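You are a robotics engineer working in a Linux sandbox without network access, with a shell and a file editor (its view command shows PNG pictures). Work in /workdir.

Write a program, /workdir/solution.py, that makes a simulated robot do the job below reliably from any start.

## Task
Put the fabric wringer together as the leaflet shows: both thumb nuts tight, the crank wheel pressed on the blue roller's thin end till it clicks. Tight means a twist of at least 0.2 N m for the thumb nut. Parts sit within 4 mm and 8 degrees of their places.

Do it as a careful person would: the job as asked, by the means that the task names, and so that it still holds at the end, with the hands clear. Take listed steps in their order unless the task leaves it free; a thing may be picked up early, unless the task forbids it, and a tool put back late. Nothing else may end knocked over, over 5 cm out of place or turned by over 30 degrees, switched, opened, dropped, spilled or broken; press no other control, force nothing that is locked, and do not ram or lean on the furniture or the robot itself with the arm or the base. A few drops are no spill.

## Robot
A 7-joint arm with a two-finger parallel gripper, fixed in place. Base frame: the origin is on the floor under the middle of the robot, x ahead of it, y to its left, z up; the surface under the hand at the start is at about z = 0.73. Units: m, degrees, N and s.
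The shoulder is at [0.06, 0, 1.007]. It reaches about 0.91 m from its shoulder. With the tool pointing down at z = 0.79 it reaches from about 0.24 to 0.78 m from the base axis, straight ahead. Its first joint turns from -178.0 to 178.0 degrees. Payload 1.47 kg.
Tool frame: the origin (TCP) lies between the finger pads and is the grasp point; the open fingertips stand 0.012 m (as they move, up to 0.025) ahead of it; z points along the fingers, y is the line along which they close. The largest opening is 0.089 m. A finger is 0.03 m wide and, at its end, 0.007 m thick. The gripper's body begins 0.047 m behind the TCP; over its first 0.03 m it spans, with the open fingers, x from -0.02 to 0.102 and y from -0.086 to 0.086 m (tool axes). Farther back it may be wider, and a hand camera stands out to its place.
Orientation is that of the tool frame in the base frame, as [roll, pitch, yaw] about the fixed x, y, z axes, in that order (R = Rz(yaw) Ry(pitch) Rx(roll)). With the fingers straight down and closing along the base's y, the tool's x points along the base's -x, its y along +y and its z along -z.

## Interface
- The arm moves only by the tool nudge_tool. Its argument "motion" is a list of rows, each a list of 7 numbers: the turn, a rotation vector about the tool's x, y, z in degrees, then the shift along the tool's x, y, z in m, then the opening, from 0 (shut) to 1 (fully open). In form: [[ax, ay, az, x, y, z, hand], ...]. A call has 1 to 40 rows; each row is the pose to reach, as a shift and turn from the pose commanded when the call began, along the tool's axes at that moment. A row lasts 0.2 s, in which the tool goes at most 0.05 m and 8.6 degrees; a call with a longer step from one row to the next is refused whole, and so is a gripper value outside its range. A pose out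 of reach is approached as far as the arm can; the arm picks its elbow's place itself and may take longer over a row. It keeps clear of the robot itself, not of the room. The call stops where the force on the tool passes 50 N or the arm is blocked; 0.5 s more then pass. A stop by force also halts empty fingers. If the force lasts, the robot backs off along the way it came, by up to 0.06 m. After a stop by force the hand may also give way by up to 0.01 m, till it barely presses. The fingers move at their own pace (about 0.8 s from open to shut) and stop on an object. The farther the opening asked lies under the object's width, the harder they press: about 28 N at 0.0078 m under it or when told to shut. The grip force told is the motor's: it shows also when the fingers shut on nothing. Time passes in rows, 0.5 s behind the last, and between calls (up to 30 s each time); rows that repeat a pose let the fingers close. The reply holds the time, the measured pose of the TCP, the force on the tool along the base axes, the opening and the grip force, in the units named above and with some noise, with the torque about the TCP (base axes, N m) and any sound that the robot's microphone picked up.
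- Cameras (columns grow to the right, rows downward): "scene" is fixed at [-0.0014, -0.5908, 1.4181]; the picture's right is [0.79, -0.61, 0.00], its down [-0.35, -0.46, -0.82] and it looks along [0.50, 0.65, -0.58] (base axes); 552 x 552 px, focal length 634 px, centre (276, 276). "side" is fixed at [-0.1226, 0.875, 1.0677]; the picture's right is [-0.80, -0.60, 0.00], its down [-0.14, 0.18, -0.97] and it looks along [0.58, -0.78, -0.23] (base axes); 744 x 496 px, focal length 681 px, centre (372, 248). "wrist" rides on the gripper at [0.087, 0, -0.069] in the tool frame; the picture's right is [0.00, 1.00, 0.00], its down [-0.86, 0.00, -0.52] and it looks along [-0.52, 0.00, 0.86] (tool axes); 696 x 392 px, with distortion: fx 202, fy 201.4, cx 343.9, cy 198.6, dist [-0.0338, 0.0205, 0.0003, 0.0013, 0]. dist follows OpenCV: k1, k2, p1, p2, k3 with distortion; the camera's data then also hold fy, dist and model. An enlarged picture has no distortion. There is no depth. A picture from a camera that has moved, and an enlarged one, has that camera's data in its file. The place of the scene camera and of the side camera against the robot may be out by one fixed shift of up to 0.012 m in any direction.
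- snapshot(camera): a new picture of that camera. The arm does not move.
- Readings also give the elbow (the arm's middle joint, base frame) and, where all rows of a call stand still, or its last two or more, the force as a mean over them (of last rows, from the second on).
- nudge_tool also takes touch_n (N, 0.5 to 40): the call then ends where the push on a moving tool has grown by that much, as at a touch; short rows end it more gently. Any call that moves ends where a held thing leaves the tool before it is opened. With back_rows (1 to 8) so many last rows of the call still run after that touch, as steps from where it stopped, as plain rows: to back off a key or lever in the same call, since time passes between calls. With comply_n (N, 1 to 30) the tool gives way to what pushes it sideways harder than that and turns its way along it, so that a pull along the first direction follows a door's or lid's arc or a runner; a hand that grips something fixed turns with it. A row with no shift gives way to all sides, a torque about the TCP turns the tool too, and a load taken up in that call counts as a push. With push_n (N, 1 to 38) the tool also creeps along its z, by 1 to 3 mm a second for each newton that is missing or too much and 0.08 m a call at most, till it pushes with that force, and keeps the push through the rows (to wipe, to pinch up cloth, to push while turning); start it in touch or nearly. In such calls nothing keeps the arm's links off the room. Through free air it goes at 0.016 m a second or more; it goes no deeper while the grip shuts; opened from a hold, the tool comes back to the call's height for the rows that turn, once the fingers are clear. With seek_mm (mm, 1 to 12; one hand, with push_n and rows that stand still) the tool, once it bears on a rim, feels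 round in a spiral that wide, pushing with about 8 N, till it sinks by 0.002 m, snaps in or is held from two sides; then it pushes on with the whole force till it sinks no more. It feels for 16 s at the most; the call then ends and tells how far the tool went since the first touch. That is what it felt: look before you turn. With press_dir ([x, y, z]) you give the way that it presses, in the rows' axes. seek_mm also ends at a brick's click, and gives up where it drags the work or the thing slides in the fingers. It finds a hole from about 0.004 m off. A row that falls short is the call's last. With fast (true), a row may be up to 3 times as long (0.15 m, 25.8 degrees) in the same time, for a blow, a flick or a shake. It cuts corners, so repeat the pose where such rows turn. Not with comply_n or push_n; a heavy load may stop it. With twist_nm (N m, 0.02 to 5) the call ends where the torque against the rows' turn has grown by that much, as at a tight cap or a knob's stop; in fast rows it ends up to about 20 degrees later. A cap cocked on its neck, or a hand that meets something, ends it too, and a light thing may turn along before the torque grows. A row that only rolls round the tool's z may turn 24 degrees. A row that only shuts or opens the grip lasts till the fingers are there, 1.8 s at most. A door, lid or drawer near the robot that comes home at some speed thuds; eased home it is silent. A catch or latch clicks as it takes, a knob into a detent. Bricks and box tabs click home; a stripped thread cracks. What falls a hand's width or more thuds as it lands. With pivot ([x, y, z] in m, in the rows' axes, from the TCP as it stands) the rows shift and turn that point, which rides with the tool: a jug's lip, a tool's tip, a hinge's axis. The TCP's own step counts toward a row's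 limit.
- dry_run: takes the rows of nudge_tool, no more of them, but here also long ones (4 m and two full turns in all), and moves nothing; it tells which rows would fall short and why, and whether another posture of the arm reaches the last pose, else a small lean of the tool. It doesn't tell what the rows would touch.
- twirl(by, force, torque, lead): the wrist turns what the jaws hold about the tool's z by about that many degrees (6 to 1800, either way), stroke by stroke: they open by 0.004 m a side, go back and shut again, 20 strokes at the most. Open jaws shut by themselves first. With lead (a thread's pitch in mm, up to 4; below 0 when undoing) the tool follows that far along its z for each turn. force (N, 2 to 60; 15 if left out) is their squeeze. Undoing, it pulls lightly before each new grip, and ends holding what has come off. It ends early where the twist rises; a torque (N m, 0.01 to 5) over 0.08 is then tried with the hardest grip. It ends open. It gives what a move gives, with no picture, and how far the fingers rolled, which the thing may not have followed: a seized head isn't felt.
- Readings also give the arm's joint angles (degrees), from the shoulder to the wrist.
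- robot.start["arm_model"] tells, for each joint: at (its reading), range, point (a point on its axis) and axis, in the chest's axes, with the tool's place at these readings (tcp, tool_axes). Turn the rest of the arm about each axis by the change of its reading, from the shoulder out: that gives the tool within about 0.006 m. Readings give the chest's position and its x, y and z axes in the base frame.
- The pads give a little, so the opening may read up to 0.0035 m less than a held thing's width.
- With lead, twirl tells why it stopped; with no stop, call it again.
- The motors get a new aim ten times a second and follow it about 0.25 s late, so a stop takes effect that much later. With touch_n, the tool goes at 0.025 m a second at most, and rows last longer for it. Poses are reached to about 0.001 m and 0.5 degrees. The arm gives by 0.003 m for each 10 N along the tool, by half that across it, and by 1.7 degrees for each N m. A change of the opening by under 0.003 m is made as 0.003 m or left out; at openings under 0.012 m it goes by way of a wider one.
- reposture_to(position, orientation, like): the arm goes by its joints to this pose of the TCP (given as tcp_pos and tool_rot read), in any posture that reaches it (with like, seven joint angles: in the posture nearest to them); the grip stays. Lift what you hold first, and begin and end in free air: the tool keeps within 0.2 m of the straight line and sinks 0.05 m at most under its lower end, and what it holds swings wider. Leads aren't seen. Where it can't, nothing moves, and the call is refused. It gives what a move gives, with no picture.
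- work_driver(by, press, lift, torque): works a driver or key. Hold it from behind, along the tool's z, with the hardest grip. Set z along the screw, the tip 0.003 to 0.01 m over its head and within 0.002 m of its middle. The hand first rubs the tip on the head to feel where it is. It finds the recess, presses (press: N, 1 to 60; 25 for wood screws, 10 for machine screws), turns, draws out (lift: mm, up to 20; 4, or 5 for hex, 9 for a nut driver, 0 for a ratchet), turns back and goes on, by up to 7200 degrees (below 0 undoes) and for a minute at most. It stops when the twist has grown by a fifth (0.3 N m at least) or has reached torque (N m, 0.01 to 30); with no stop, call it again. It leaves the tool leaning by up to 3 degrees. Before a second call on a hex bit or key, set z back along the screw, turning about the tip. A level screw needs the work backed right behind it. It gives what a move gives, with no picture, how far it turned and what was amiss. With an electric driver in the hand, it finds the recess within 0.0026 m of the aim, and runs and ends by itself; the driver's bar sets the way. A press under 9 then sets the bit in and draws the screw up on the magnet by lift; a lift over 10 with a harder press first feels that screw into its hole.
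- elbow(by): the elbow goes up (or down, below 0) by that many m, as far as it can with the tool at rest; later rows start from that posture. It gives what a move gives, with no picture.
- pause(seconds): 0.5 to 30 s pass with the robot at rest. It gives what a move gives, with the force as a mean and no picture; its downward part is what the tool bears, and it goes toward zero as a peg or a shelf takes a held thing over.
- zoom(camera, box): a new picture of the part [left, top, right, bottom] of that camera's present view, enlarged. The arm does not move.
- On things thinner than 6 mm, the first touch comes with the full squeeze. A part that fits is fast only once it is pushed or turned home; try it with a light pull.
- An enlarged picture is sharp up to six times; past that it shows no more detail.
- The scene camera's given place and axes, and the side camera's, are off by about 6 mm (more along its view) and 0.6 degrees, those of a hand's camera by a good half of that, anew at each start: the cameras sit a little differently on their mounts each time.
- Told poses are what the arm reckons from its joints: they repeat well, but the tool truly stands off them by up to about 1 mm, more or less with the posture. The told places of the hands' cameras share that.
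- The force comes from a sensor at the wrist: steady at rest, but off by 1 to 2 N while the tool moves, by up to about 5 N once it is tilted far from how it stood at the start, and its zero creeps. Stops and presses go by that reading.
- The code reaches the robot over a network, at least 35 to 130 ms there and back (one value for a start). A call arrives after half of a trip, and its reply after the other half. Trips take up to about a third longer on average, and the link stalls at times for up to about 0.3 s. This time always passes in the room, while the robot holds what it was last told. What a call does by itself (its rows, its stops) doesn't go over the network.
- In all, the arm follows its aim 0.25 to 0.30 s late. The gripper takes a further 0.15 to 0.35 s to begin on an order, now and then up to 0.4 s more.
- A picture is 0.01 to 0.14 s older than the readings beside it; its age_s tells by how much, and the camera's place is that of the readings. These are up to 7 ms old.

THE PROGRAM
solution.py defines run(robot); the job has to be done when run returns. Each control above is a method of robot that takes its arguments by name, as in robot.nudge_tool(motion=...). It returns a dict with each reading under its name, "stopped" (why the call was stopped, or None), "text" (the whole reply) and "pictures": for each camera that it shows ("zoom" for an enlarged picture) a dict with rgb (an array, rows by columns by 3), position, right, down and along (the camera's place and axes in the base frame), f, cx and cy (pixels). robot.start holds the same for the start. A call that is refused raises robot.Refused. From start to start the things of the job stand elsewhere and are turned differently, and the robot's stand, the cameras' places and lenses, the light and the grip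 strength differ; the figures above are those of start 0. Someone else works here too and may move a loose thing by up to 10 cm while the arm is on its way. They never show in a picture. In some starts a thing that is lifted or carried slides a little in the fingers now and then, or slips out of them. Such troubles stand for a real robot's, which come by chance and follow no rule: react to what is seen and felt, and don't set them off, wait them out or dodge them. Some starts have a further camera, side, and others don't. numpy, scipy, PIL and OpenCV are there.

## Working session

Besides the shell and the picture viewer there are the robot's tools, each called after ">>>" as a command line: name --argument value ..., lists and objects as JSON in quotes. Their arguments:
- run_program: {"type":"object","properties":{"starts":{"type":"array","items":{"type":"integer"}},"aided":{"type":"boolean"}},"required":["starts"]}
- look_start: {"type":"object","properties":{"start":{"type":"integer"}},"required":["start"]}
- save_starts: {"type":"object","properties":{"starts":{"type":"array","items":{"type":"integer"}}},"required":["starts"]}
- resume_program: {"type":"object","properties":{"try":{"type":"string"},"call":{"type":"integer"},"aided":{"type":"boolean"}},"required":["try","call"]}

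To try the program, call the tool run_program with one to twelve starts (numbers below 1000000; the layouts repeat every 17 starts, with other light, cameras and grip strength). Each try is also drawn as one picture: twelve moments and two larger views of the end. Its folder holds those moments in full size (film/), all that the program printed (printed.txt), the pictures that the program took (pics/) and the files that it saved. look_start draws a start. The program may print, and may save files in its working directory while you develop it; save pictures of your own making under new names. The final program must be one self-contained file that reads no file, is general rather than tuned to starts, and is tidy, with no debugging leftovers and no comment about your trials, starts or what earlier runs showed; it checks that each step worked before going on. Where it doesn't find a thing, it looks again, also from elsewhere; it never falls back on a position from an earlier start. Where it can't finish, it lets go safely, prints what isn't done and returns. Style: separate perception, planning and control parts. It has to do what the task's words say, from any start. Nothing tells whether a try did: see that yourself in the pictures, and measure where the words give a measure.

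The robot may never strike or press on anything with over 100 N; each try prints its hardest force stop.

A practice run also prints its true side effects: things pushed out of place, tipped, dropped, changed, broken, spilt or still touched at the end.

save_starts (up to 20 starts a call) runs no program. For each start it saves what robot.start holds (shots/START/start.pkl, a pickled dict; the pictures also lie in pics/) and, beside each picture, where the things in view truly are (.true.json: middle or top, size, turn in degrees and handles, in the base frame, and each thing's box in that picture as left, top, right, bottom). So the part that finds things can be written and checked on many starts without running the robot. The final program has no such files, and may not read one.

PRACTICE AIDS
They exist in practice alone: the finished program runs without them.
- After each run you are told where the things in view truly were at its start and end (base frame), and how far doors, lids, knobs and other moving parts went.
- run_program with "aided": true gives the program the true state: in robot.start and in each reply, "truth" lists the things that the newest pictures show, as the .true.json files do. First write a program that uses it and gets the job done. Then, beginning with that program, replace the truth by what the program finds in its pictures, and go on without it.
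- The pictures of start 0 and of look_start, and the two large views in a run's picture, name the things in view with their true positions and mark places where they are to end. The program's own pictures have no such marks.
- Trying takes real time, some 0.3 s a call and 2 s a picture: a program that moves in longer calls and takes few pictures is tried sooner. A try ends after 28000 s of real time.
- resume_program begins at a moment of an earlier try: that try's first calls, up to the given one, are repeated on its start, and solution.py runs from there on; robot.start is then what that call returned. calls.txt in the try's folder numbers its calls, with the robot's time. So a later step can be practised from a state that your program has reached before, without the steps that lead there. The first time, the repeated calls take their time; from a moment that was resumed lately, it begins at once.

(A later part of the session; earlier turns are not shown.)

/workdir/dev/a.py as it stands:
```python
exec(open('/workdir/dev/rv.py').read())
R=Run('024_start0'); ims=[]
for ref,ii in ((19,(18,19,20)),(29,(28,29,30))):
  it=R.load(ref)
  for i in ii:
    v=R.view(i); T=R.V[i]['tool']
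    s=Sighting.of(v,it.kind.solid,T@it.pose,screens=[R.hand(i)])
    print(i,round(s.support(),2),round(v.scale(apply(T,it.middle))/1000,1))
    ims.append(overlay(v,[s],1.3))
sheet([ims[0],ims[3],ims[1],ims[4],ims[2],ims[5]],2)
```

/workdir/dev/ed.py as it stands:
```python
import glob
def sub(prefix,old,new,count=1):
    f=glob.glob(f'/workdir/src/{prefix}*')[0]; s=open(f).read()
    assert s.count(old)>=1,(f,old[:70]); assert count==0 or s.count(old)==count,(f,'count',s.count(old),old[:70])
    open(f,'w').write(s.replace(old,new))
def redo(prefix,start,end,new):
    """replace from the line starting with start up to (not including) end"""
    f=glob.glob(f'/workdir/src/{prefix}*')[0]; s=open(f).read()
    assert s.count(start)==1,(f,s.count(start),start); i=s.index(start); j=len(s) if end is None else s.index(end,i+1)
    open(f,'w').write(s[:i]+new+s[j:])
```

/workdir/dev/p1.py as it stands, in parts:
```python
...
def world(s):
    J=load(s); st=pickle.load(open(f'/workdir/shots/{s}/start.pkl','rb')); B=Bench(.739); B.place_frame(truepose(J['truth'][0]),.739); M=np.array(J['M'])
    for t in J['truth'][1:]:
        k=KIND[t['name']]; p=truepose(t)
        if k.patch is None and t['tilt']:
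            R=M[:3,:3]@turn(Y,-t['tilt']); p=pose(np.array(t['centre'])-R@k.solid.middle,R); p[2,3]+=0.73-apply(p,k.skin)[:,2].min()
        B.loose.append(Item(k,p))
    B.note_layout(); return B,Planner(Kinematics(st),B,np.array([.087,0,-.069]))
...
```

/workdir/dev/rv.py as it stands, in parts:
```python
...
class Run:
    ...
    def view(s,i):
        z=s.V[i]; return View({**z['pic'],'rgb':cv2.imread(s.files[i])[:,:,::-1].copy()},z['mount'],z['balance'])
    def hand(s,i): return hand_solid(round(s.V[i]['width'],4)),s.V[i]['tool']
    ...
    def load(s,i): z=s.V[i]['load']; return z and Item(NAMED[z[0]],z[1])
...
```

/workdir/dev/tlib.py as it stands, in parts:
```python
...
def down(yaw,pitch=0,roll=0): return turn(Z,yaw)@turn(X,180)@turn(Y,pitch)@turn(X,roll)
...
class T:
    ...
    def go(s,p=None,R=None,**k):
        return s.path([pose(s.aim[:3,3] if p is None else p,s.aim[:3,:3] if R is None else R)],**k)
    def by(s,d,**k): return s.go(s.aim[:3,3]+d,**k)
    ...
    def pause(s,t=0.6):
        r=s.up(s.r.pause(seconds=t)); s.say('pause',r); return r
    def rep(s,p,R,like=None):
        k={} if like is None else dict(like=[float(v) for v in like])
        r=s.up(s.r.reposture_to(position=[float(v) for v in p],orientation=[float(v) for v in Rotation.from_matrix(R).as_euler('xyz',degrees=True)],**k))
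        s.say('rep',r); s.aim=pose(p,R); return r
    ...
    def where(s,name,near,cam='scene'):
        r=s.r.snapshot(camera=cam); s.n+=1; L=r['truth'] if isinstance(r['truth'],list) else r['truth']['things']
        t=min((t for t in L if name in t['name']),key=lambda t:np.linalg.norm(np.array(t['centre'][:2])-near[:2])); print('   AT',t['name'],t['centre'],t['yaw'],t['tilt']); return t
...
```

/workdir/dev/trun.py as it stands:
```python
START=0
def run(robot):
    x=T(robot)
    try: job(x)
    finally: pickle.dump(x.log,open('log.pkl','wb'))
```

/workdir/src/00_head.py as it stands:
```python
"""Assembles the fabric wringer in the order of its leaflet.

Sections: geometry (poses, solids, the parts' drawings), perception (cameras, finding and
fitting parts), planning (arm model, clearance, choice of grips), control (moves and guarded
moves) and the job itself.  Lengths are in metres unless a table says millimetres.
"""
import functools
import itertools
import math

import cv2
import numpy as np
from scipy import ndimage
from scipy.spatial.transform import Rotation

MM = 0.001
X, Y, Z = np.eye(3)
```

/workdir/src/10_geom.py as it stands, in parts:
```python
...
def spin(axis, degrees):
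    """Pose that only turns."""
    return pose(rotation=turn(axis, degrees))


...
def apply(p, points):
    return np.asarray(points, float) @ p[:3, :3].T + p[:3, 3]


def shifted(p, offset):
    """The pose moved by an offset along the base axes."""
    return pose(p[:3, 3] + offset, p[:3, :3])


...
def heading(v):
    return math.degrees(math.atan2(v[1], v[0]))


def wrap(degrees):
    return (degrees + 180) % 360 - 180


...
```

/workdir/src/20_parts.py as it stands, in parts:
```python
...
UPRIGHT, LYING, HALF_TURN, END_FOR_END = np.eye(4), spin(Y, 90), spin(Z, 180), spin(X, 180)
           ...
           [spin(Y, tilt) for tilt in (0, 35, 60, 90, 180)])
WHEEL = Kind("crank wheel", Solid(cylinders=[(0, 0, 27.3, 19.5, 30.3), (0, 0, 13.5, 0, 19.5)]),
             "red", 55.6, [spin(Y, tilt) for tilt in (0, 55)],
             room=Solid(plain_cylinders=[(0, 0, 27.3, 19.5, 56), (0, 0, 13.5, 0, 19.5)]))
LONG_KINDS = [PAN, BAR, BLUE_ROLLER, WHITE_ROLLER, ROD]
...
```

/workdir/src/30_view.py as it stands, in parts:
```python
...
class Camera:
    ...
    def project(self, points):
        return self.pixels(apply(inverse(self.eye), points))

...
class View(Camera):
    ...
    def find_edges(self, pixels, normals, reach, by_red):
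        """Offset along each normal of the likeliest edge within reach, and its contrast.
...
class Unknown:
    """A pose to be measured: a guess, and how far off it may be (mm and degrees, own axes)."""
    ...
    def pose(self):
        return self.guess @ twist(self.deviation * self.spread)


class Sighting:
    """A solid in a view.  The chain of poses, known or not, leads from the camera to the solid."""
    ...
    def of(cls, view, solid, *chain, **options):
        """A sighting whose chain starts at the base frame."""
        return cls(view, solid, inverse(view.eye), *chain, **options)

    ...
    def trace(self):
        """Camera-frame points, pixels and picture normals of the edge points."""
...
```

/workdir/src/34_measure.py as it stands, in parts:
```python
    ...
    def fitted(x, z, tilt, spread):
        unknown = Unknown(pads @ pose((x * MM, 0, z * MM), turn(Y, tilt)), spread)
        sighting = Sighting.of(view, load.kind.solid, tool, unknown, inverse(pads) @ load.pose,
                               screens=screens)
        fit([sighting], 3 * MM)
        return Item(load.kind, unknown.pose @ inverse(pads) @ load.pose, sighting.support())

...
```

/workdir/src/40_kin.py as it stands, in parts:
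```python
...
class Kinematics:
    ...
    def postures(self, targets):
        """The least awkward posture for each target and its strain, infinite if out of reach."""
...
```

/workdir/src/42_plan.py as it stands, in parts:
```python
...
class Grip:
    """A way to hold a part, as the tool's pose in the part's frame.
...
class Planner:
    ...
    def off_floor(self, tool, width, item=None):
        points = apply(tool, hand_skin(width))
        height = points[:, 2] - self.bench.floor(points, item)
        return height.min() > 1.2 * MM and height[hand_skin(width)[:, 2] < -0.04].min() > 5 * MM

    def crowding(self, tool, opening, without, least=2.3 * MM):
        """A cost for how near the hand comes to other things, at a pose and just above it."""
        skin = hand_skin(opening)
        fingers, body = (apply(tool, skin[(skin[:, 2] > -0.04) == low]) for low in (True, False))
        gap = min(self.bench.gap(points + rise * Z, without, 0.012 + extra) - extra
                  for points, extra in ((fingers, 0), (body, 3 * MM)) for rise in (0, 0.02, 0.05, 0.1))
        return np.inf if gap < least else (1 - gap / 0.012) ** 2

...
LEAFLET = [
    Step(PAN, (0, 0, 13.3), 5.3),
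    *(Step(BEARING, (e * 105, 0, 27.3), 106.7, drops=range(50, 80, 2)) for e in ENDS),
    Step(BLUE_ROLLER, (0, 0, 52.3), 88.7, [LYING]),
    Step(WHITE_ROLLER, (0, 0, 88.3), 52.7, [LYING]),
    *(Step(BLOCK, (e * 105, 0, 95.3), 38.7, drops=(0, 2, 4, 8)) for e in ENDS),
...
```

View /workdir/dev/m.png

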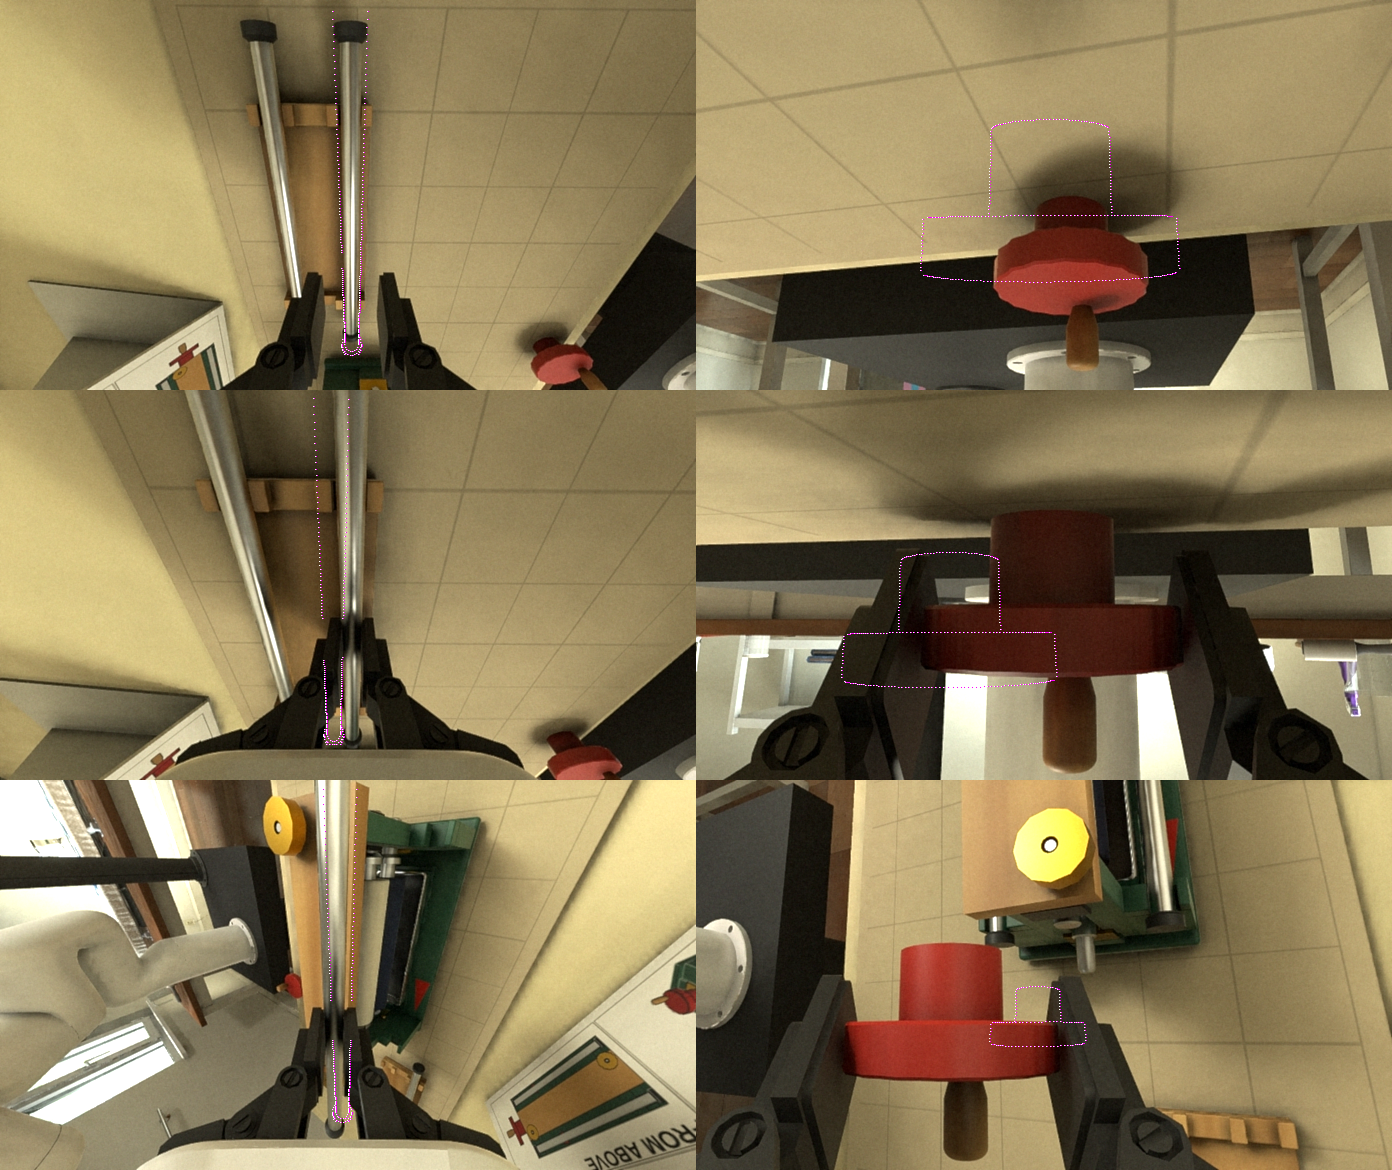

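```bash
cd /workdir && sed -i 's/split(._.)\[0\]))$/split("_")[0]))[-len(s.V):]/' dev/rv.py && OMP_NUM_THREADS=1 python dev/a.py
```

```text
18 0.86 1.6
19 0.46 1.6
20 0.5 1.6
28 0.77 4.5
29 0.78 3.7
30 0.35 1.7
```

View /workdir/dev/m.png

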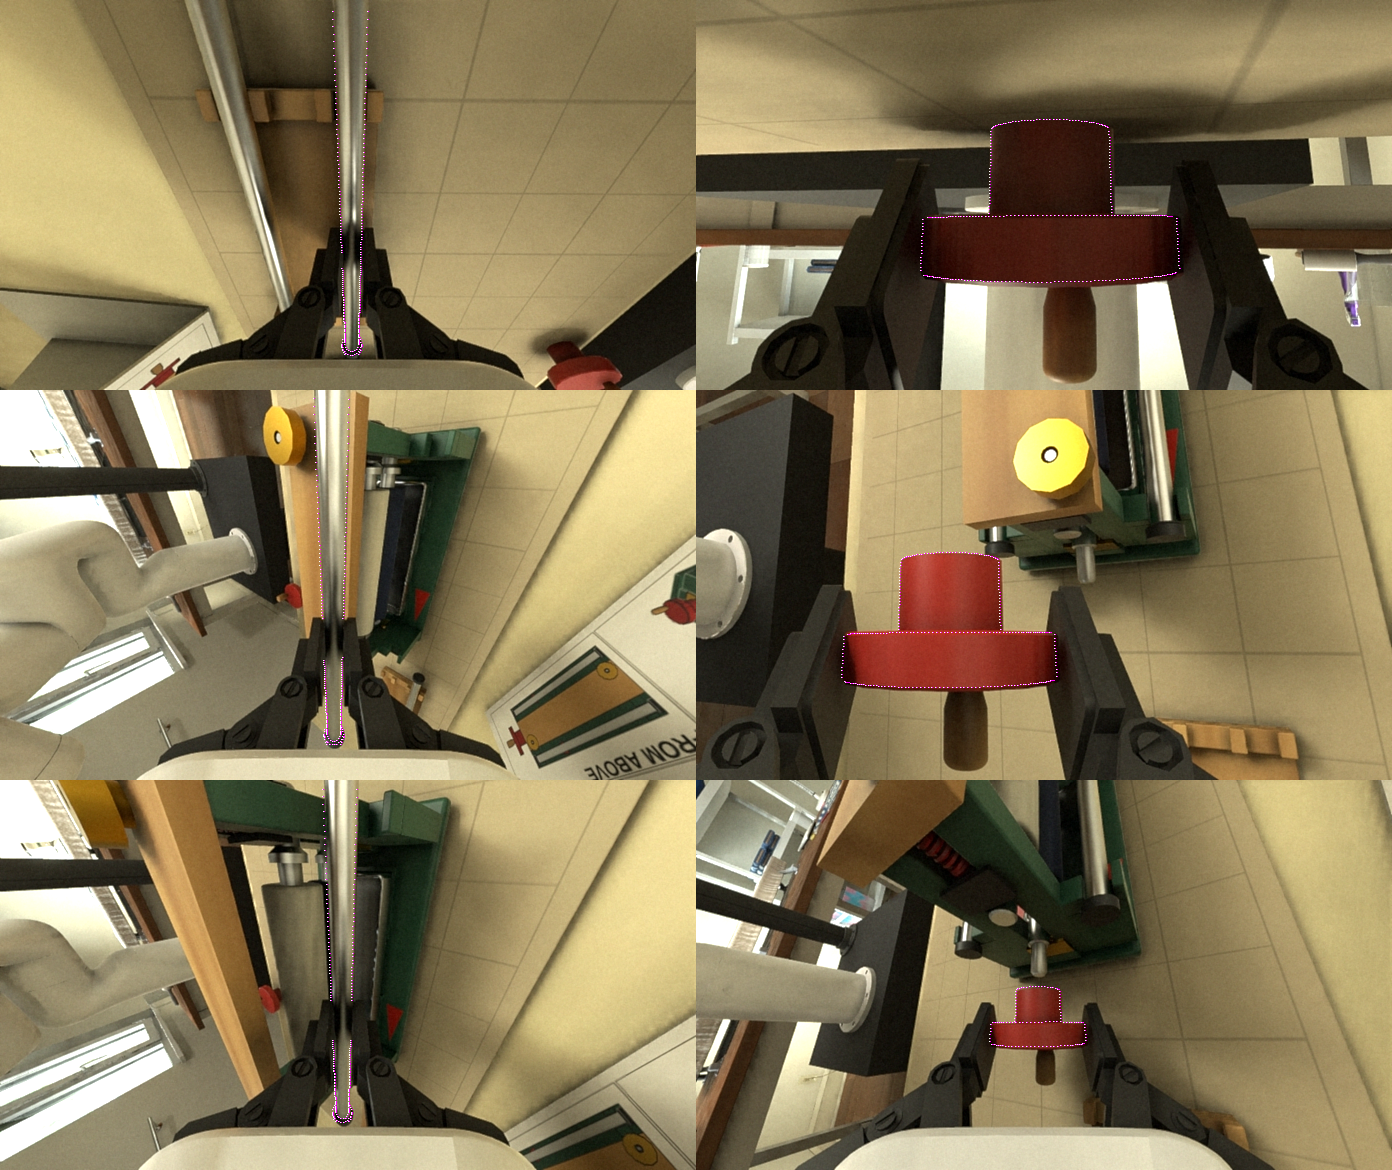

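```bash
cd /workdir && cat > dev/a.py <<'E'
exec(open('/workdir/dev/rv.py').read())
R=Run('024_start0'); it=R.load(29)
for i in (28,29):
    v=R.view(i); T=R.V[i]['tool']
    u=Unknown(T@it.pose,(0,0,0,0,0,0))
    s=Sighting.of(v,WHEEL.solid,u,screens=[R.hand(i)])
    p,px,n=s.trace(); off,c=v.find_edges(px,n,6,s.by_red)
    cen=v.project(apply(T,it.middle)); sg=np.sign(((px-cen)*n).sum(1)); o=off*sg/v.focal*p[:,2]*1e3
    P=s.points*1e3; ax=np.abs(s.tangents[:,2])>.9; r=np.hypot(P[:,0],P[:,1]); side=np.sign(px[:,0]-cen[0])
    for name,m in [('hub L',ax&(r<20)&(side<0)),('hub R',ax&(r<20)&(side>0)),('disc L',ax&(r>20)&(side<0)),('disc R',ax&(r>20)&(side>0)),('z0',~ax&(P[:,2]<1)),('z19',~ax&(abs(P[:,2]-19.5)<1)),('z30',~ax&(P[:,2]>29))]:
        m=m&(c>.08)
        if m.any(): print(i,name,m.sum(),round(np.median(o[m]),2))
print([t for t in R.V[28]['truth'] if 'wheel' in t['name'] or 'nut' in t['name']])
E
OMP_NUM_THREADS=1 python dev/a.py; cat dev/p1.py; grep -h "w 0.02[5-9]" runs/024_start0/log.txt | head -n 0
```

```text
28 hub L 27 0.17
28 hub R 27 0.14
28 disc L 11 0.0
28 disc R 16 0.07
28 z0 49 -0.02
28 z19 87 -0.1
28 z30 89 0.34
29 hub L 23 0.07
29 hub R 23 0.56
29 disc L 13 -0.17
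29 disc R 13 -0.29
29 z0 43 -0.1
29 z19 75 -0.39
29 z30 76 0.65
[{'name': 'thumb nut', 'centre': [0.481, 0.207, 0.892], 'size': [0.028, 0.028, 0.015], 'yaw': 65.0, 'tilt': 0, 'foot_top_z': [0.885, 0.9]}, {'name': 'thumb nut', 'centre': [0.516, -0.003, 0.892], 'size': [0.028, 0.028, 0.015], 'yaw': -92.0, 'tilt': 0, 'foot_top_z': [0.885, 0.9]}, {'name': 'crank wheel', 'centre': [0.295, -0.039, 0.767], 'size': [0.056, 0.056, 0.056], 'yaw': -177.0, 'tilt': 0, 'foot_top_z': [0.739, 0.795]}]
exec(open('/workdir/dev/lib.py').read())
PP=pickle.load(open('/workdir/dev/poses.pkl','rb')); Ms=pickle.load(open('/workdir/dev/mounts.pkl','rb'))
def tilt(T): return angle_between(T[:3,2],-Z)
def world(s):
    J=load(s); st=pickle.load(open(f'/workdir/shots/{s}/start.pkl','rb')); B=Bench(.739); B.place_frame(truepose(J['truth'][0]),.739); M=np.array(J['M'])
    for t in J['truth'][1:]:
        k=KIND[t['name']]; p=truepose(t)
        if k.patch is None and t['tilt']:
            R=M[:3,:3]@turn(Y,-t['tilt']); p=pose(np.array(t['centre'])-R@k.solid.middle,R); p[2,3]+=0.73-apply(p,k.skin)[:,2].min()
        B.loose.append(Item(k,p))
    B.note_layout(); return B,Planner(Kinematics(st),B,np.array([.087,0,-.069]))
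if __name__=='__main__':
  for s in map(int,sys.argv[1:]):
    B,P=world(s); out=[]; t0=time.time()
    for step in LEAFLET:
        k=step.kind; txt=k.name.split()[-1][:3]
        items=[i for i in B.loose if i.kind is k]
        for rnd in range(4):
            plans=[(P.plan_fitting(i,step),i) for i in items]; good=[p for p in plans if p[0]]
            if good: break
            i=items[0]; sp=P.plan_shifting(i) if k.patch is None else None
            if not sp: break
            txt+=f'<shift {sp.cost:.1f} t{tilt(sp.pick):.0f}>{tilt(sp.goal@sp.grip.pose):.0f}>'; i.pose=sp.goal
        if not good: out.append(txt+' NONE'); B.loose.remove(items[0]); B.fitted.append((k,step.seats[0])); continue
        p,i=min(good,key=lambda p:p[0].cost); a,b=tilt(p.pick),tilt(p.goal@p.grip.pose)
        out.append(f'{txt}{p.cost:.1f}'+(f'(t{a:.0f}>{b:.0f})' if a+b>1 else '')+(f'd{p.drop*1e3:.0f}' if k in(ROD,) or(k is BLOCK and p.drop) else '')+('n' if p.opening-p.grip.width<.01 else ''))
        B.loose.remove(i); B.fitted.append((k,step.seats[0]))
    print(s,f'{time.time()-t0:.0f}s',*out,flush=True)
```

```bash
cd /workdir && python - <<'E'
exec(open('dev/ed.py').read())
sub('20_','(0, 0, 27.3, 19.5, 30.3), (0, 0, 13.5, 0, 19.5)]),','(0, 0, 27.3, 19.2, 30.8), (0, 0, 13.75, 0, 19.2)]),')
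sub('20_','[(0, 0, 27.3, 19.5, 56), (0, 0, 13.5, 0, 19.5)]','[(0, 0, 27.8, 19.2, 56), (0, 0, 13.75, 0, 19.2)]')
E
cat > dev/a.py <<'E'
__name__='x'
exec(open('/workdir/dev/p1.py').read())
for s in range(17):
    B,P=world(s); F=B.frame; sh=P.kinematics.shoulder; w=apply(F,[.146,0,0])-sh
    print(s,'frame',F[:2,3],'yaw',round(heading(F[:3,0])),'r',round(np.hypot(*(F[:3,3]-sh)[:2]),2),'wheel r',round(np.hypot(*w[:2]),2),'axis vs radial',round(wrap(heading(F[:3,0])-heading(w))))
B,P=world(12); k=P.kinematics
print(k.points-k.shoulder, k.tool[:3,3]-k.shoulder, k.limits, np.linalg.norm(k.tool[:3,3]-k.points[5]))
for st in LEAFLET[:-1]: B.fitted.append((st.kind,st.seats[0]))
B.loose=[i for i in B.loose if i.kind is WHEEL]
F=B.frame
for e in (1,-1):
  for tilt_ in (-90,-75,-65,-55,-45,-35,35,45,55,65,75,90):
    g=Grip(WHEEL.across,(0,0,25),e*Y,-Z,11.6,0,tilt_)
    row=''
    if e<0: continue
    for a in range(-180,180,15):
        T=F@pose(np.array([120.5,0,52.3])*MM)@LYING@spin(Z,a)@g.pose
        T2=shifted(T,F[:3,0]*0.022)
        r=np.isfinite(k.postures([T,T2])[1]).all(); fl=P.off_floor(T,g.width); c=np.isfinite(P.crowding(T,g.width+.006,B.loose[0]))
        row+='.' if not fl else ('#' if r and c else 'r' if r else 'c' if c else '-')
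    print(f'{tilt_:4d}',row)
E
OMP_NUM_THREADS=1 python dev/a.py
```

```text
0 frame [0.5 0.1] yaw -90 r 0.45 wheel r 0.44 axis vs radial -84
1 frame [0.44 0.47] yaw -45 r 0.6 wheel r 0.6 axis vs radial -82
2 frame [0.61 0.08] yaw -179 r 0.56 wheel r 0.41 axis vs radial 171
3 frame [0.44 0.47] yaw -45 r 0.6 wheel r 0.6 axis vs radial -82
4 frame [0.48 0.43] yaw -46 r 0.6 wheel r 0.62 axis vs radial -78
5 frame [ 0.49 -0.03] yaw -90 r 0.43 wheel r 0.46 axis vs radial -68
6 frame [ 0.54 -0.15] yaw -89 r 0.51 wheel r 0.57 axis vs radial -57
7 frame [ 0.4 -0.3] yaw -136 r 0.46 wheel r 0.47 axis vs radial -77
8 frame [0.42 0.48] yaw -41 r 0.6 wheel r 0.61 axis vs radial -80
9 frame [0.42 0.35] yaw -44 r 0.51 wheel r 0.53 axis vs radial -73
10 frame [0.48 0.43] yaw -45 r 0.6 wheel r 0.61 axis vs radial -77
11 frame [0.64 0.02] yaw -90 r 0.58 wheel r 0.59 axis vs radial -78
12 frame [0.49 0.34] yaw 41 r 0.55 wheel r 0.7 axis vs radial 2
13 frame [0.44 0.41] yaw -46 r 0.56 wheel r 0.57 axis vs radial -78
14 frame [0.47 0.44] yaw -44 r 0.61 wheel r 0.62 axis vs radial -77
15 frame [0.4 0.5] yaw -45 r 0.61 wheel r 0.6 axis vs radial -87
16 frame [0.46 0.31] yaw -46 r 0.51 wheel r 0.55 axis vs radial -68
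[[ 0.    0.    0.  ]
 [ 0.    0.    0.  ]
 [-0.01 -0.03  0.29]
 [ 0.    0.02  0.3 ]
 [ 0.06  0.37  0.33]
 [ 0.06  0.37  0.33]
 [ 0.07  0.44  0.23]] [0.07 0.44 0.08] [[-165. -106. -165.    0. -163.  -85. -167.]
 [ 165.  108.  165.  178.  163.  168.  167.]] 0.25818958150940163
 -90 .......-----------......
 -75 .......ccc-----ccc......
 -65 ........cc----ccc.......
 -55 ........ccc-ccccc.......
 -45 ........ccccccccc.......
 -35 ........ccccccccc.......
  35 ccccc...............cccc
  45 ccccc...............cccc
  55 ccccc...............cccc
  65 ccccc...............cccc
  75 -ccccc.............cccc-
  90 r-----.............----r
```

```bash
cd /workdir && cat > dev/t30.py <<'E'
F=pose((0,0,0.739))
def job(x):
    x.quiet=3
    t=x.where('top bar',np.array([0.434,0.349])); c=np.array(t['centre'])
    R=down(0)
    x.rep([0.40,0.2,1.02],R,like=[25,0,0,120,0,55,25])
    x.go([c[0],c[1],0.83],R,w=0.0)
    for N,d in ((4,[-0.04,0,0]),(6,[0,0.04,0])):
        t=x.where('top bar',c); c=np.array(t['centre'])
        x.go([c[0],c[1],0.79],R,hold=1)
        x.go([c[0],c[1],0.765],R,step=0.003,touch_n=N,tag='touch'); x.pause()
        x.by(np.array(d),step=0.005,hold=2,push_n=N,tag='drag')
        x.by(np.array([0,0,0.04]))
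        x.where('top bar',c)
    for name,c,top in (('thumb nut',np.array([0.343,-0.172]),0.754),):
        x.go([c[0],c[1]+0.4,0.86],R); x.go([0.33,0.1,0.87],R); x.go([c[0],c[1],0.87],R)
        x.go([c[0],c[1],top+0.035],R,hold=1)
        x.go([c[0],c[1],top+0.015],R,step=0.003,touch_n=4,tag='touch'); x.pause()
        x.by(np.array([0,-0.04,0]),step=0.005,hold=2,push_n=4,tag='drag')
        x.by(np.array([0,0,0.04]))
        x.where(name,c)
E
cat src/00_head.py src/10_geom.py dev/tlib.py dev/trun.py dev/t30.py > solution.py
```

```text
(no output)
```

>>> resume_program --try "022_start0" --call 259 --aided true

```text
start 0: the program ran to its end; ended at 456 s after 26 calls; force stops 0; side effects: none; picture: runs/025_start0/film.png
truly, at the start (base frame, m): wringer frame middle [0.499, 0.102, 0.819], turned -90.0 degrees; drip pan middle [0.438, -0.228, 0.747], turned -90.0 degrees; blue drive roller middle [0.489, 0.397, 0.764], turned 180.0 degrees; white roller middle [0.561, 0.407, 0.764], turned 180.0 degrees; top bar middle [0.389, 0.407, 0.745], turned -90.0 degrees; brass bearing middle [0.404, 0.214, 0.748], turned -45.0 degrees; pressure block middle [0.28, 0.197, 0.752], turned 60.0 degrees; red spring middle [0.292, 0.11, 0.749], turned -168.0 degrees; guide rod middle [0.523, -0.198, 0.757], turned 0.0 degrees; brass bearing middle [0.298, 0.074, 0.748], turned -68.0 degrees; pressure block middle [0.393, 0.116, 0.752], turned -91.0 degrees; red spring middle [0.482, -0.05, 0.749], turned -165.0 degrees; guide rod middle [0.571, -0.198, 0.757], turned 0.0 degrees; thumb nut middle [0.408, -0.019, 0.746], turned -84.0 degrees; thumb nut middle [0.343, -0.172, 0.746], turned -90.0 degrees; crank wheel middle [0.295, -0.039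, 0.767], turned -177.0 degrees
truly, at the end (base frame, m): wringer frame middle [0.499, 0.102, 0.819], turned -90.0 degrees; drip pan middle [0.499, 0.102, 0.76], turned 90.0 degrees; blue drive roller middle [0.5, 0.093, 0.791], turned -180.0 degrees; white roller middle [0.498, 0.103, 0.827], turned -180.0 degrees; top bar middle [0.403, 0.387, 0.745], turned -104.0 degrees; brass bearing middle [0.499, -0.003, 0.775], turned -90.0 degrees; pressure block middle [0.498, -0.003, 0.847], turned 90.0 degrees; red spring middle [0.498, -0.002, 0.862], turned 165.0 degrees; guide rod middle [0.523, -0.198, 0.757], turned 0.0 degrees; brass bearing middle [0.499, 0.207, 0.775], turned -89.0 degrees; pressure block middle [0.499, 0.207, 0.847], turned 90.0 degrees; red spring middle [0.499, 0.207, 0.862], turned -50.0 degrees; guide rod middle [0.571, -0.198, 0.757], turned 0.0 degrees; thumb nut middle [0.408, -0.019, 0.746], turned -84.0 degrees; thumb nut middle [0.344, -0.201, 0.746], turned -90.0 degrees; crank wheel middle [0.295, -0.039, 0.767], turned -177.0 degrees
   AT top bar [0.434, 0.349, 0.745] -90.0 0
rep [399.8, 199.9, 281.1] F [-0.2, 0.3, 0.3] T [-0.06, -0.01, -0.01] w 0.0 23   # 3
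   AT top bar [0.434, 0.349, 0.745] -90.0 0
touch [434.5, 348.6, 35.9] F [-1.2, -0.4, 3.2] T [-0.11, -0.02, -0.02] w 0.0 22 row 8: TOUCH  # 7
pause [434.6, 348.6, 35.9] F [-0.2, 0.6, 0.5] T [-0.08, -0.01, -0.01] w 0.0 23   # 8
drag [395.0, 349.3, 35.9] F [1.5, 1.1, 3.5] T [-0.05, -0.02, -0.02] w 0.0 22   # 9
   AT top bar [0.402, 0.348, 0.745] -104.0 0
   AT top bar [0.402, 0.348, 0.745] -104.0 0
touch [401.6, 347.9, 36.0] F [-0.5, 0.1, 1.3] T [-0.09, -0.02, -0.01] w 0.0 22 row 7: TOUCH  # 14
pause [401.7, 348.0, 36.0] F [-0.2, 0.2, 0.8] T [-0.1, -0.01, -0.01] w 0.0 22   # 15
drag [402.7, 388.6, 35.8] F [-0.3, -1.2, 5.8] T [-0.18, -0.01, 0.02] w 0.0 22   # 16
   AT top bar [0.403, 0.387, 0.745] -104.0 0
touch [341.1, -172.5, 39.1] F [-0.1, 0.6, 0.8] T [-0.08, -0.01, 0.0] w 0.0 23 row 5: TOUCH  # 23
pause [341.0, -172.5, 39.1] F [-0.2, 0.5, 0.5] T [-0.08, -0.02, -0.01] w 0.0 23   # 24
drag [340.6, -214.3, 39.4] F [-1.5, 0.4, 5.1] T [-0.08, 0.02, 0.0] w 0.0 22   # 25
   AT thumb nut [0.344, -0.201, 0.746] -90.0 0
```

```bash
cd /workdir && ls && ls src dev && wc -l src/* && cat dev/build.sh && cat dev/debug.py && cat dev/resume.sh
```

```text
dev
pics
runs
shots
solution.py
src
start0
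dev:
_resume.py
a.py
build.sh
c1.py
cal1.py
col1.py
ctx.sh
d2
d3
data.py
debug.py
dims.py
dump.py
e1.py
e2.py
e3.py
ed.py
f1.py
f2.py
k1.py
lay.py
lay2.py
lay3.py
lib.py
m.png
m0.png
m2.png
m3.png
m4.png
m_frame.py
m_frame2.py
m_frame3.py
m_parts.py
meas.py
mont.py
mounts.pkl
p1.py
poses.pkl
q1.py
q2.py
q3.py
q4.py
q5.py
q6.py
q7.py
resume.sh
rv.py
scenes.png
slides.py
t1.py
t2.py
t3.py
t30.py
t4.py
t5.py
t6.py
t7.py
t8.py
tlib.py
trun.py
wrists.png
x_frame.pkl
x_frame2.pkl
x_frame3.pkl
xlib.py

src:
00_head.py
10_geom.py
20_parts.py
30_view.py
32_find.py
34_measure.py
40_kin.py
42_plan.py
50_arm.py
52_move.py
60_scout.py
70_job.py
    19 src/00_head.py
   229 src/10_geom.py
   128 src/20_parts.py
   242 src/30_view.py
   189 src/32_find.py
   133 src/34_measure.py
    85 src/40_kin.py
   416 src/42_plan.py
   131 src/50_arm.py
    97 src/52_move.py
   199 src/60_scout.py
   265 src/70_job.py
  2133 total
cd /workdir; if [ "$1" = clean ]; then cat src/*.py > solution.py; else cat src/*.py dev/debug.py $1 > solution.py; fi; python -m py_compile solution.py && rm -rf __pycache__


# ---------------- development logging ----------------
import time as _time, pickle as _pickle, traceback as _tb, sys as _sys, os as _os
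np.set_printoptions(precision=1,suppress=True,linewidth=200)
class _D: log=None; n=0; A=None; truth=None; views=[]; t=0; robot=None
def L(*a): print(f'{_D.n} {_D.t:.0f}s',*a,file=_D.log,flush=True)
_KIND={'wringer frame':FRAME,'drip pan':PAN,'blue drive roller':BLUE_ROLLER,'white roller':WHITE_ROLLER,'top bar':BAR,'brass bearing':BEARING,'pressure block':BLOCK,'red spring':SPRING,'guide rod':ROD,'thumb nut':NUT,'crank wheel':WHEEL}
class _Robot:
    def __init__(s,r): s.r=r; s.start=r.start; s.Refused=r.Refused
    def __getattr__(s,name):
        def call(**k):
            r=getattr(s.r,name)(**k); _D.n+=1; _D.t=r.get('time_s',_D.t)
            if name=='zoom':
                if 'truth' in r: _D.truth=r['truth'] if isinstance(r['truth'],list) else r['truth']['things']
                z=r['pictures']['zoom']; A=_D.A
                _D.views.append(dict(n=_D.n,pic={q:z[q] for q in z if q!='rgb'},tool=A.arm.tool,width=A.arm.width,mount=A.scout.camera.mount,balance=A.scout.camera.balance,frame=A.bench.frame,height=A.bench.height,
                  fitted=[(q.name,p) for q,p in A.bench.fitted],loose=[(i.kind.name,i.pose,i.merit) for i in A.bench.loose],load=A.hand.load and (A.hand.load.kind.name,A.hand.load.pose),truth=_D.truth,by=_sys._getframe(3).f_code.co_name))
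            odd=[l for l in r.get('text','').split('\n') if l.startswith('heard') or 'out of reach' in l]
            if (r.get('stopped') and 'as much as was asked' not in r['stopped']) or (odd and name!='dry_run'): L('  !',name,r.get('stopped'),*odd)
            if name=='dry_run' and 'every row is in reach' not in r['text']: L('  dry',r['text'][:160])
            return r
        return call
def _true(kind,near):
    c=[t for t in _D.truth or [] if _KIND.get(t['name']) is kind]
    if not c: return ''
    t=min(c,key=lambda t:np.linalg.norm(t['centre']-near)); return f"true{(t['centre']-near)*1e3} tilt{t['tilt']}"
def _wrap(cls,name,after=None,before=None):
    f=getattr(cls,name) if cls else globals()[name]
    def g(*a,**k):
        b=before(*a,**k) if before else None
        r=f(*a,**k)
        if after: after(r,b,*a,**k)
        return r
    setattr(cls,name,g) if cls else globals().__setitem__(name,g)
def _d(a,b): m=inverse(a)@b; return f'{m[:3,3]*1e3}{rotation_vector(m[:3,:3])}'
def _tilt(T): return round(angle_between(T[:3,2],-Z))
def _fr(s):
    p=inverse(_D.A.bench.frame)@s.tool if _D.A.bench.frame is not None else s.tool
    return p[:3,3]*1e3
_wrap(Scout,'calibrate',lambda r,b,s,f:L('calib',_d(np.eye(4),s.camera.mount),s.bench.frame[:3,3]*1e3))
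_wrap(Scout,'touch_base',lambda r,b,s:L('touch',_d(np.eye(4),s.camera.mount),s.bench.frame[:3,3]*1e3))
_wrap(Scout,'survey',lambda r,b,s,*a,**k:L('survey',*[f'{i.kind.name.split()[-1]}{i.merit*100:.0f}' for i in s.bench.loose]))
_wrap(Scout,'confirm',lambda r,b,s,i:L(' confirm',i.kind.name,f'pic{len(_D.views)-1}',_d(b,i.pose),'up',round(i.pose[2,2],2),'z',round((i.pose[2,3]-s.bench.height)*1e3,1),_true(i.kind,i.middle)),lambda s,i:i.pose)
_wrap(None,'find',lambda r,b,v,kinds,*a,**k:L('  find',*[f'{i.kind.name.split()[-1]}{i.merit*100:.0f}' for i in r]))
def _ml(r,b,v,l,T,*a):
    mid=np.vstack(l.kind.room.hulls); mid=(mid.min(0)+mid.max(0))/2; c=[t for t in _D.truth or [] if _KIND.get(t['name']) is l.kind]; e=''
    if c: t=min(c,key=lambda t:np.linalg.norm(t['centre']-T[:3,3])); e=f"true{(apply(inverse(T),t['centre'])-apply(r.pose,mid))*1e3} tilt{t['tilt']}"
    L('  load',f'pic{len(_D.views)-1}',round(r.merit,2),_d(pose(.015*Z),r.pose@inverse(l.pose)@pose(.015*Z)),e)
_wrap(None,'measure_load',_ml)
_refine=refine
def refine(item,*a,**k):
    r=_refine(item,*a,**k); _D.last=r; return r
_wrap(Scout,'track_frame',lambda r,b,s,v,*a:L('  frame',f'pic{len(_D.views)-1}',round(_D.last.merit,2),_d(b,_D.last.pose)),lambda s,v,*a:s.bench.frame)
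_D.rec=[]
_wrap(None,'recognise',lambda r,b,*a:_D.rec.append((len(_D.views)-1,r.merit)))
def _sf(r,b,s,st):
    per={}
    for p,m in _D.rec: per.setdefault(p,[]).append(m)
    _D.rec=[]
    L(' fitted',st.kind.name,r[0],r[1] and _d(s.bench.frame@st.seats[0],r[1].pose),*[f'pic{p}:{m[0]:.2f}/{max(m[1:]):.2f}' for p,m in per.items()],_true(st.kind,apply(s.bench.frame@st.seats[0],st.kind.solid.middle)))
_wrap(Scout,'sight_fitted',_sf)
_wrap(Arm,'feel',lambda r,b,s,t,*a:L('  feel',r,'from',b[0],'at',_fr(s),'off',_D.A.bench.frame[:3,:3].T@(s.tool[:3,3]-t[:3,3])*1e3,'F',s.force-b[1],'T',np.round((s.torque-b[2])*100),'w',s.width),lambda s,t,*a:(_D.A.bench.frame[:3,:3].T@(s.tool[:3,3]-s.aim[:3,3])*1e3,s.force,s.torque))
_wrap(Arm,'push',lambda r,b,s,d,n:L('  push',n,'at',_fr(s),'F',s.force-b[0],'T',np.round((s.torque-b[1])*100),'turn',rotation_vector(s.tool[:3,:3]@b[2][:3,:3].T),'w',s.width),lambda s,*a:(s.force,s.torque,s.tool))
_wrap(Assembly,'ease_in',lambda r,b,s,st,seat,rise:L('  ease',r,round(rise*1e3,1),(apply(inverse(s.bench.frame)@s.arm.tool,s.hand.load.pose[:3,3])-seat[:3,3])*1e3))
_wrap(Arm,'twirl',lambda r,b,s,*a:L('  twirl',r,_fr(s),s.text.split('fingers rolled')[-1][:30].replace('\n',' ')))
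_wrap(Arm,'reposture',lambda r,b,s,*a:L('  reposture',s.joints))
_wrap(Hand,'grip',None,lambda s,i,p:L(' pick',i.kind.name,'cost',round(p.cost,1),'tilt',_tilt(p.pick),_tilt(p.goal@p.grip.pose),'drop',round(p.drop*1e3),'open',round(p.opening*1e3),s.arm.joints.round()))
_NAMED={k.name:k for k in [FRAME]+LONG_KINDS+SMALL_KINDS}
_D.states={}; _D.resume=None
def _items(l): return [(i.kind.name,i.pose,i.merit) for i in l]
def _state(A):
    b=A.bench; c=A.scout.camera
    return dict(start=_D.start,tool0=_D.tool0,mount=c.mount,balance=c.balance,bench={k:v for k,v in b.__dict__.items() if k not in('fitted','loose','cradles')},
      fitted=[(k.name,p) for k,p in b.fitted],loose=_items(b.loose),doubted=_items(A.scout.doubted),
      cradles=[(next(k.name for k in LONG_KINDS if k.cradle is s),p) for s,p in b.cradles],aim=A.arm.aim,opening=A.arm.opening)
def _step(s,st,n):
    L('STEP',st.kind.name,n)
    if not s.hand.load: _D.states[_D.n]=_pickle.dumps(_state(s))
_wrap(Assembly,'fit',None,_step)
_wrap(Assembly,'recover',None,lambda s:L('SETBACK',_sys.exc_info()[1],[f.name for f in _tb.extract_tb(_sys.exc_info()[2]) if f.name!='g'][1:]))
_init=Assembly.__init__
def _i(s,r):
    S=_D.resume; _D.A=s
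    if S is None:
        w=r.start['pictures']['wrist']
        _D.start={k:r.start[k] for k in('arm_model','chest position','chest axes')}; _D.start['pictures']={'wrist':{k:w[k] for k in w if k!='rgb'}}
        _init(s,r); _D.tool0=s.arm.tool; return
    _D.start=S['start']; _D.tool0=S['tool0']
    r.start={**r.r.pause(seconds=0.5),**S['start']}; _D.n+=1; r.start['pictures']={'wrist':{**S['start']['pictures']['wrist'],'rgb':np.full((392,696,3),128,np.uint8)}}
    _init(s,r); c=s.scout.camera; c.told=inverse(S['tool0'])@c.lens.told; s.planner.eye=c.told[:3,3]; c.mount=S['mount']; c.balance=S['balance']
    b=s.bench; b.__dict__.update(S['bench']); b.fitted=[(_NAMED[n],p) for n,p in S['fitted']]
    b.loose,s.scout.doubted=([Item(_NAMED[n],p,m) for n,p,m in S[k]] for k in('loose','doubted'))
    b.cradles=[(_NAMED[n].cradle,p) for n,p in S['cradles']]; s.arm.aim=S['aim']; s.arm.opening=S['opening']
    s.get_ready=lambda _:None
Assembly.__init__=_i
_run=run
def run(robot):
    _D.log=open('log.txt','w'); t0=_time.time()
    try: _run(_Robot(robot))
    finally:
        _pickle.dump(_D.views,open('views.pkl','wb')); _pickle.dump(_D.states,open('states.pkl','wb')); print('real',round(_time.time()-t0),'cpu',round(_time.process_time()))
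cd /workdir; python - "$@" <<'X'
import sys,pickle,glob,base64
d=glob.glob(f'/workdir/runs/{sys.argv[1]}')[0]; S=pickle.load(open(d+'/states.pkl','rb')); n=int(sys.argv[2])
open('dev/_resume.py','w').write(f"\nimport base64\n_D.resume=_pickle.loads(base64.b64decode({base64.b64encode(S[n])!r})); _D.n={n}\n"+(open(sys.argv[3]).read() if len(sys.argv)>3 else ''))
X
bash dev/build.sh dev/_resume.py
```

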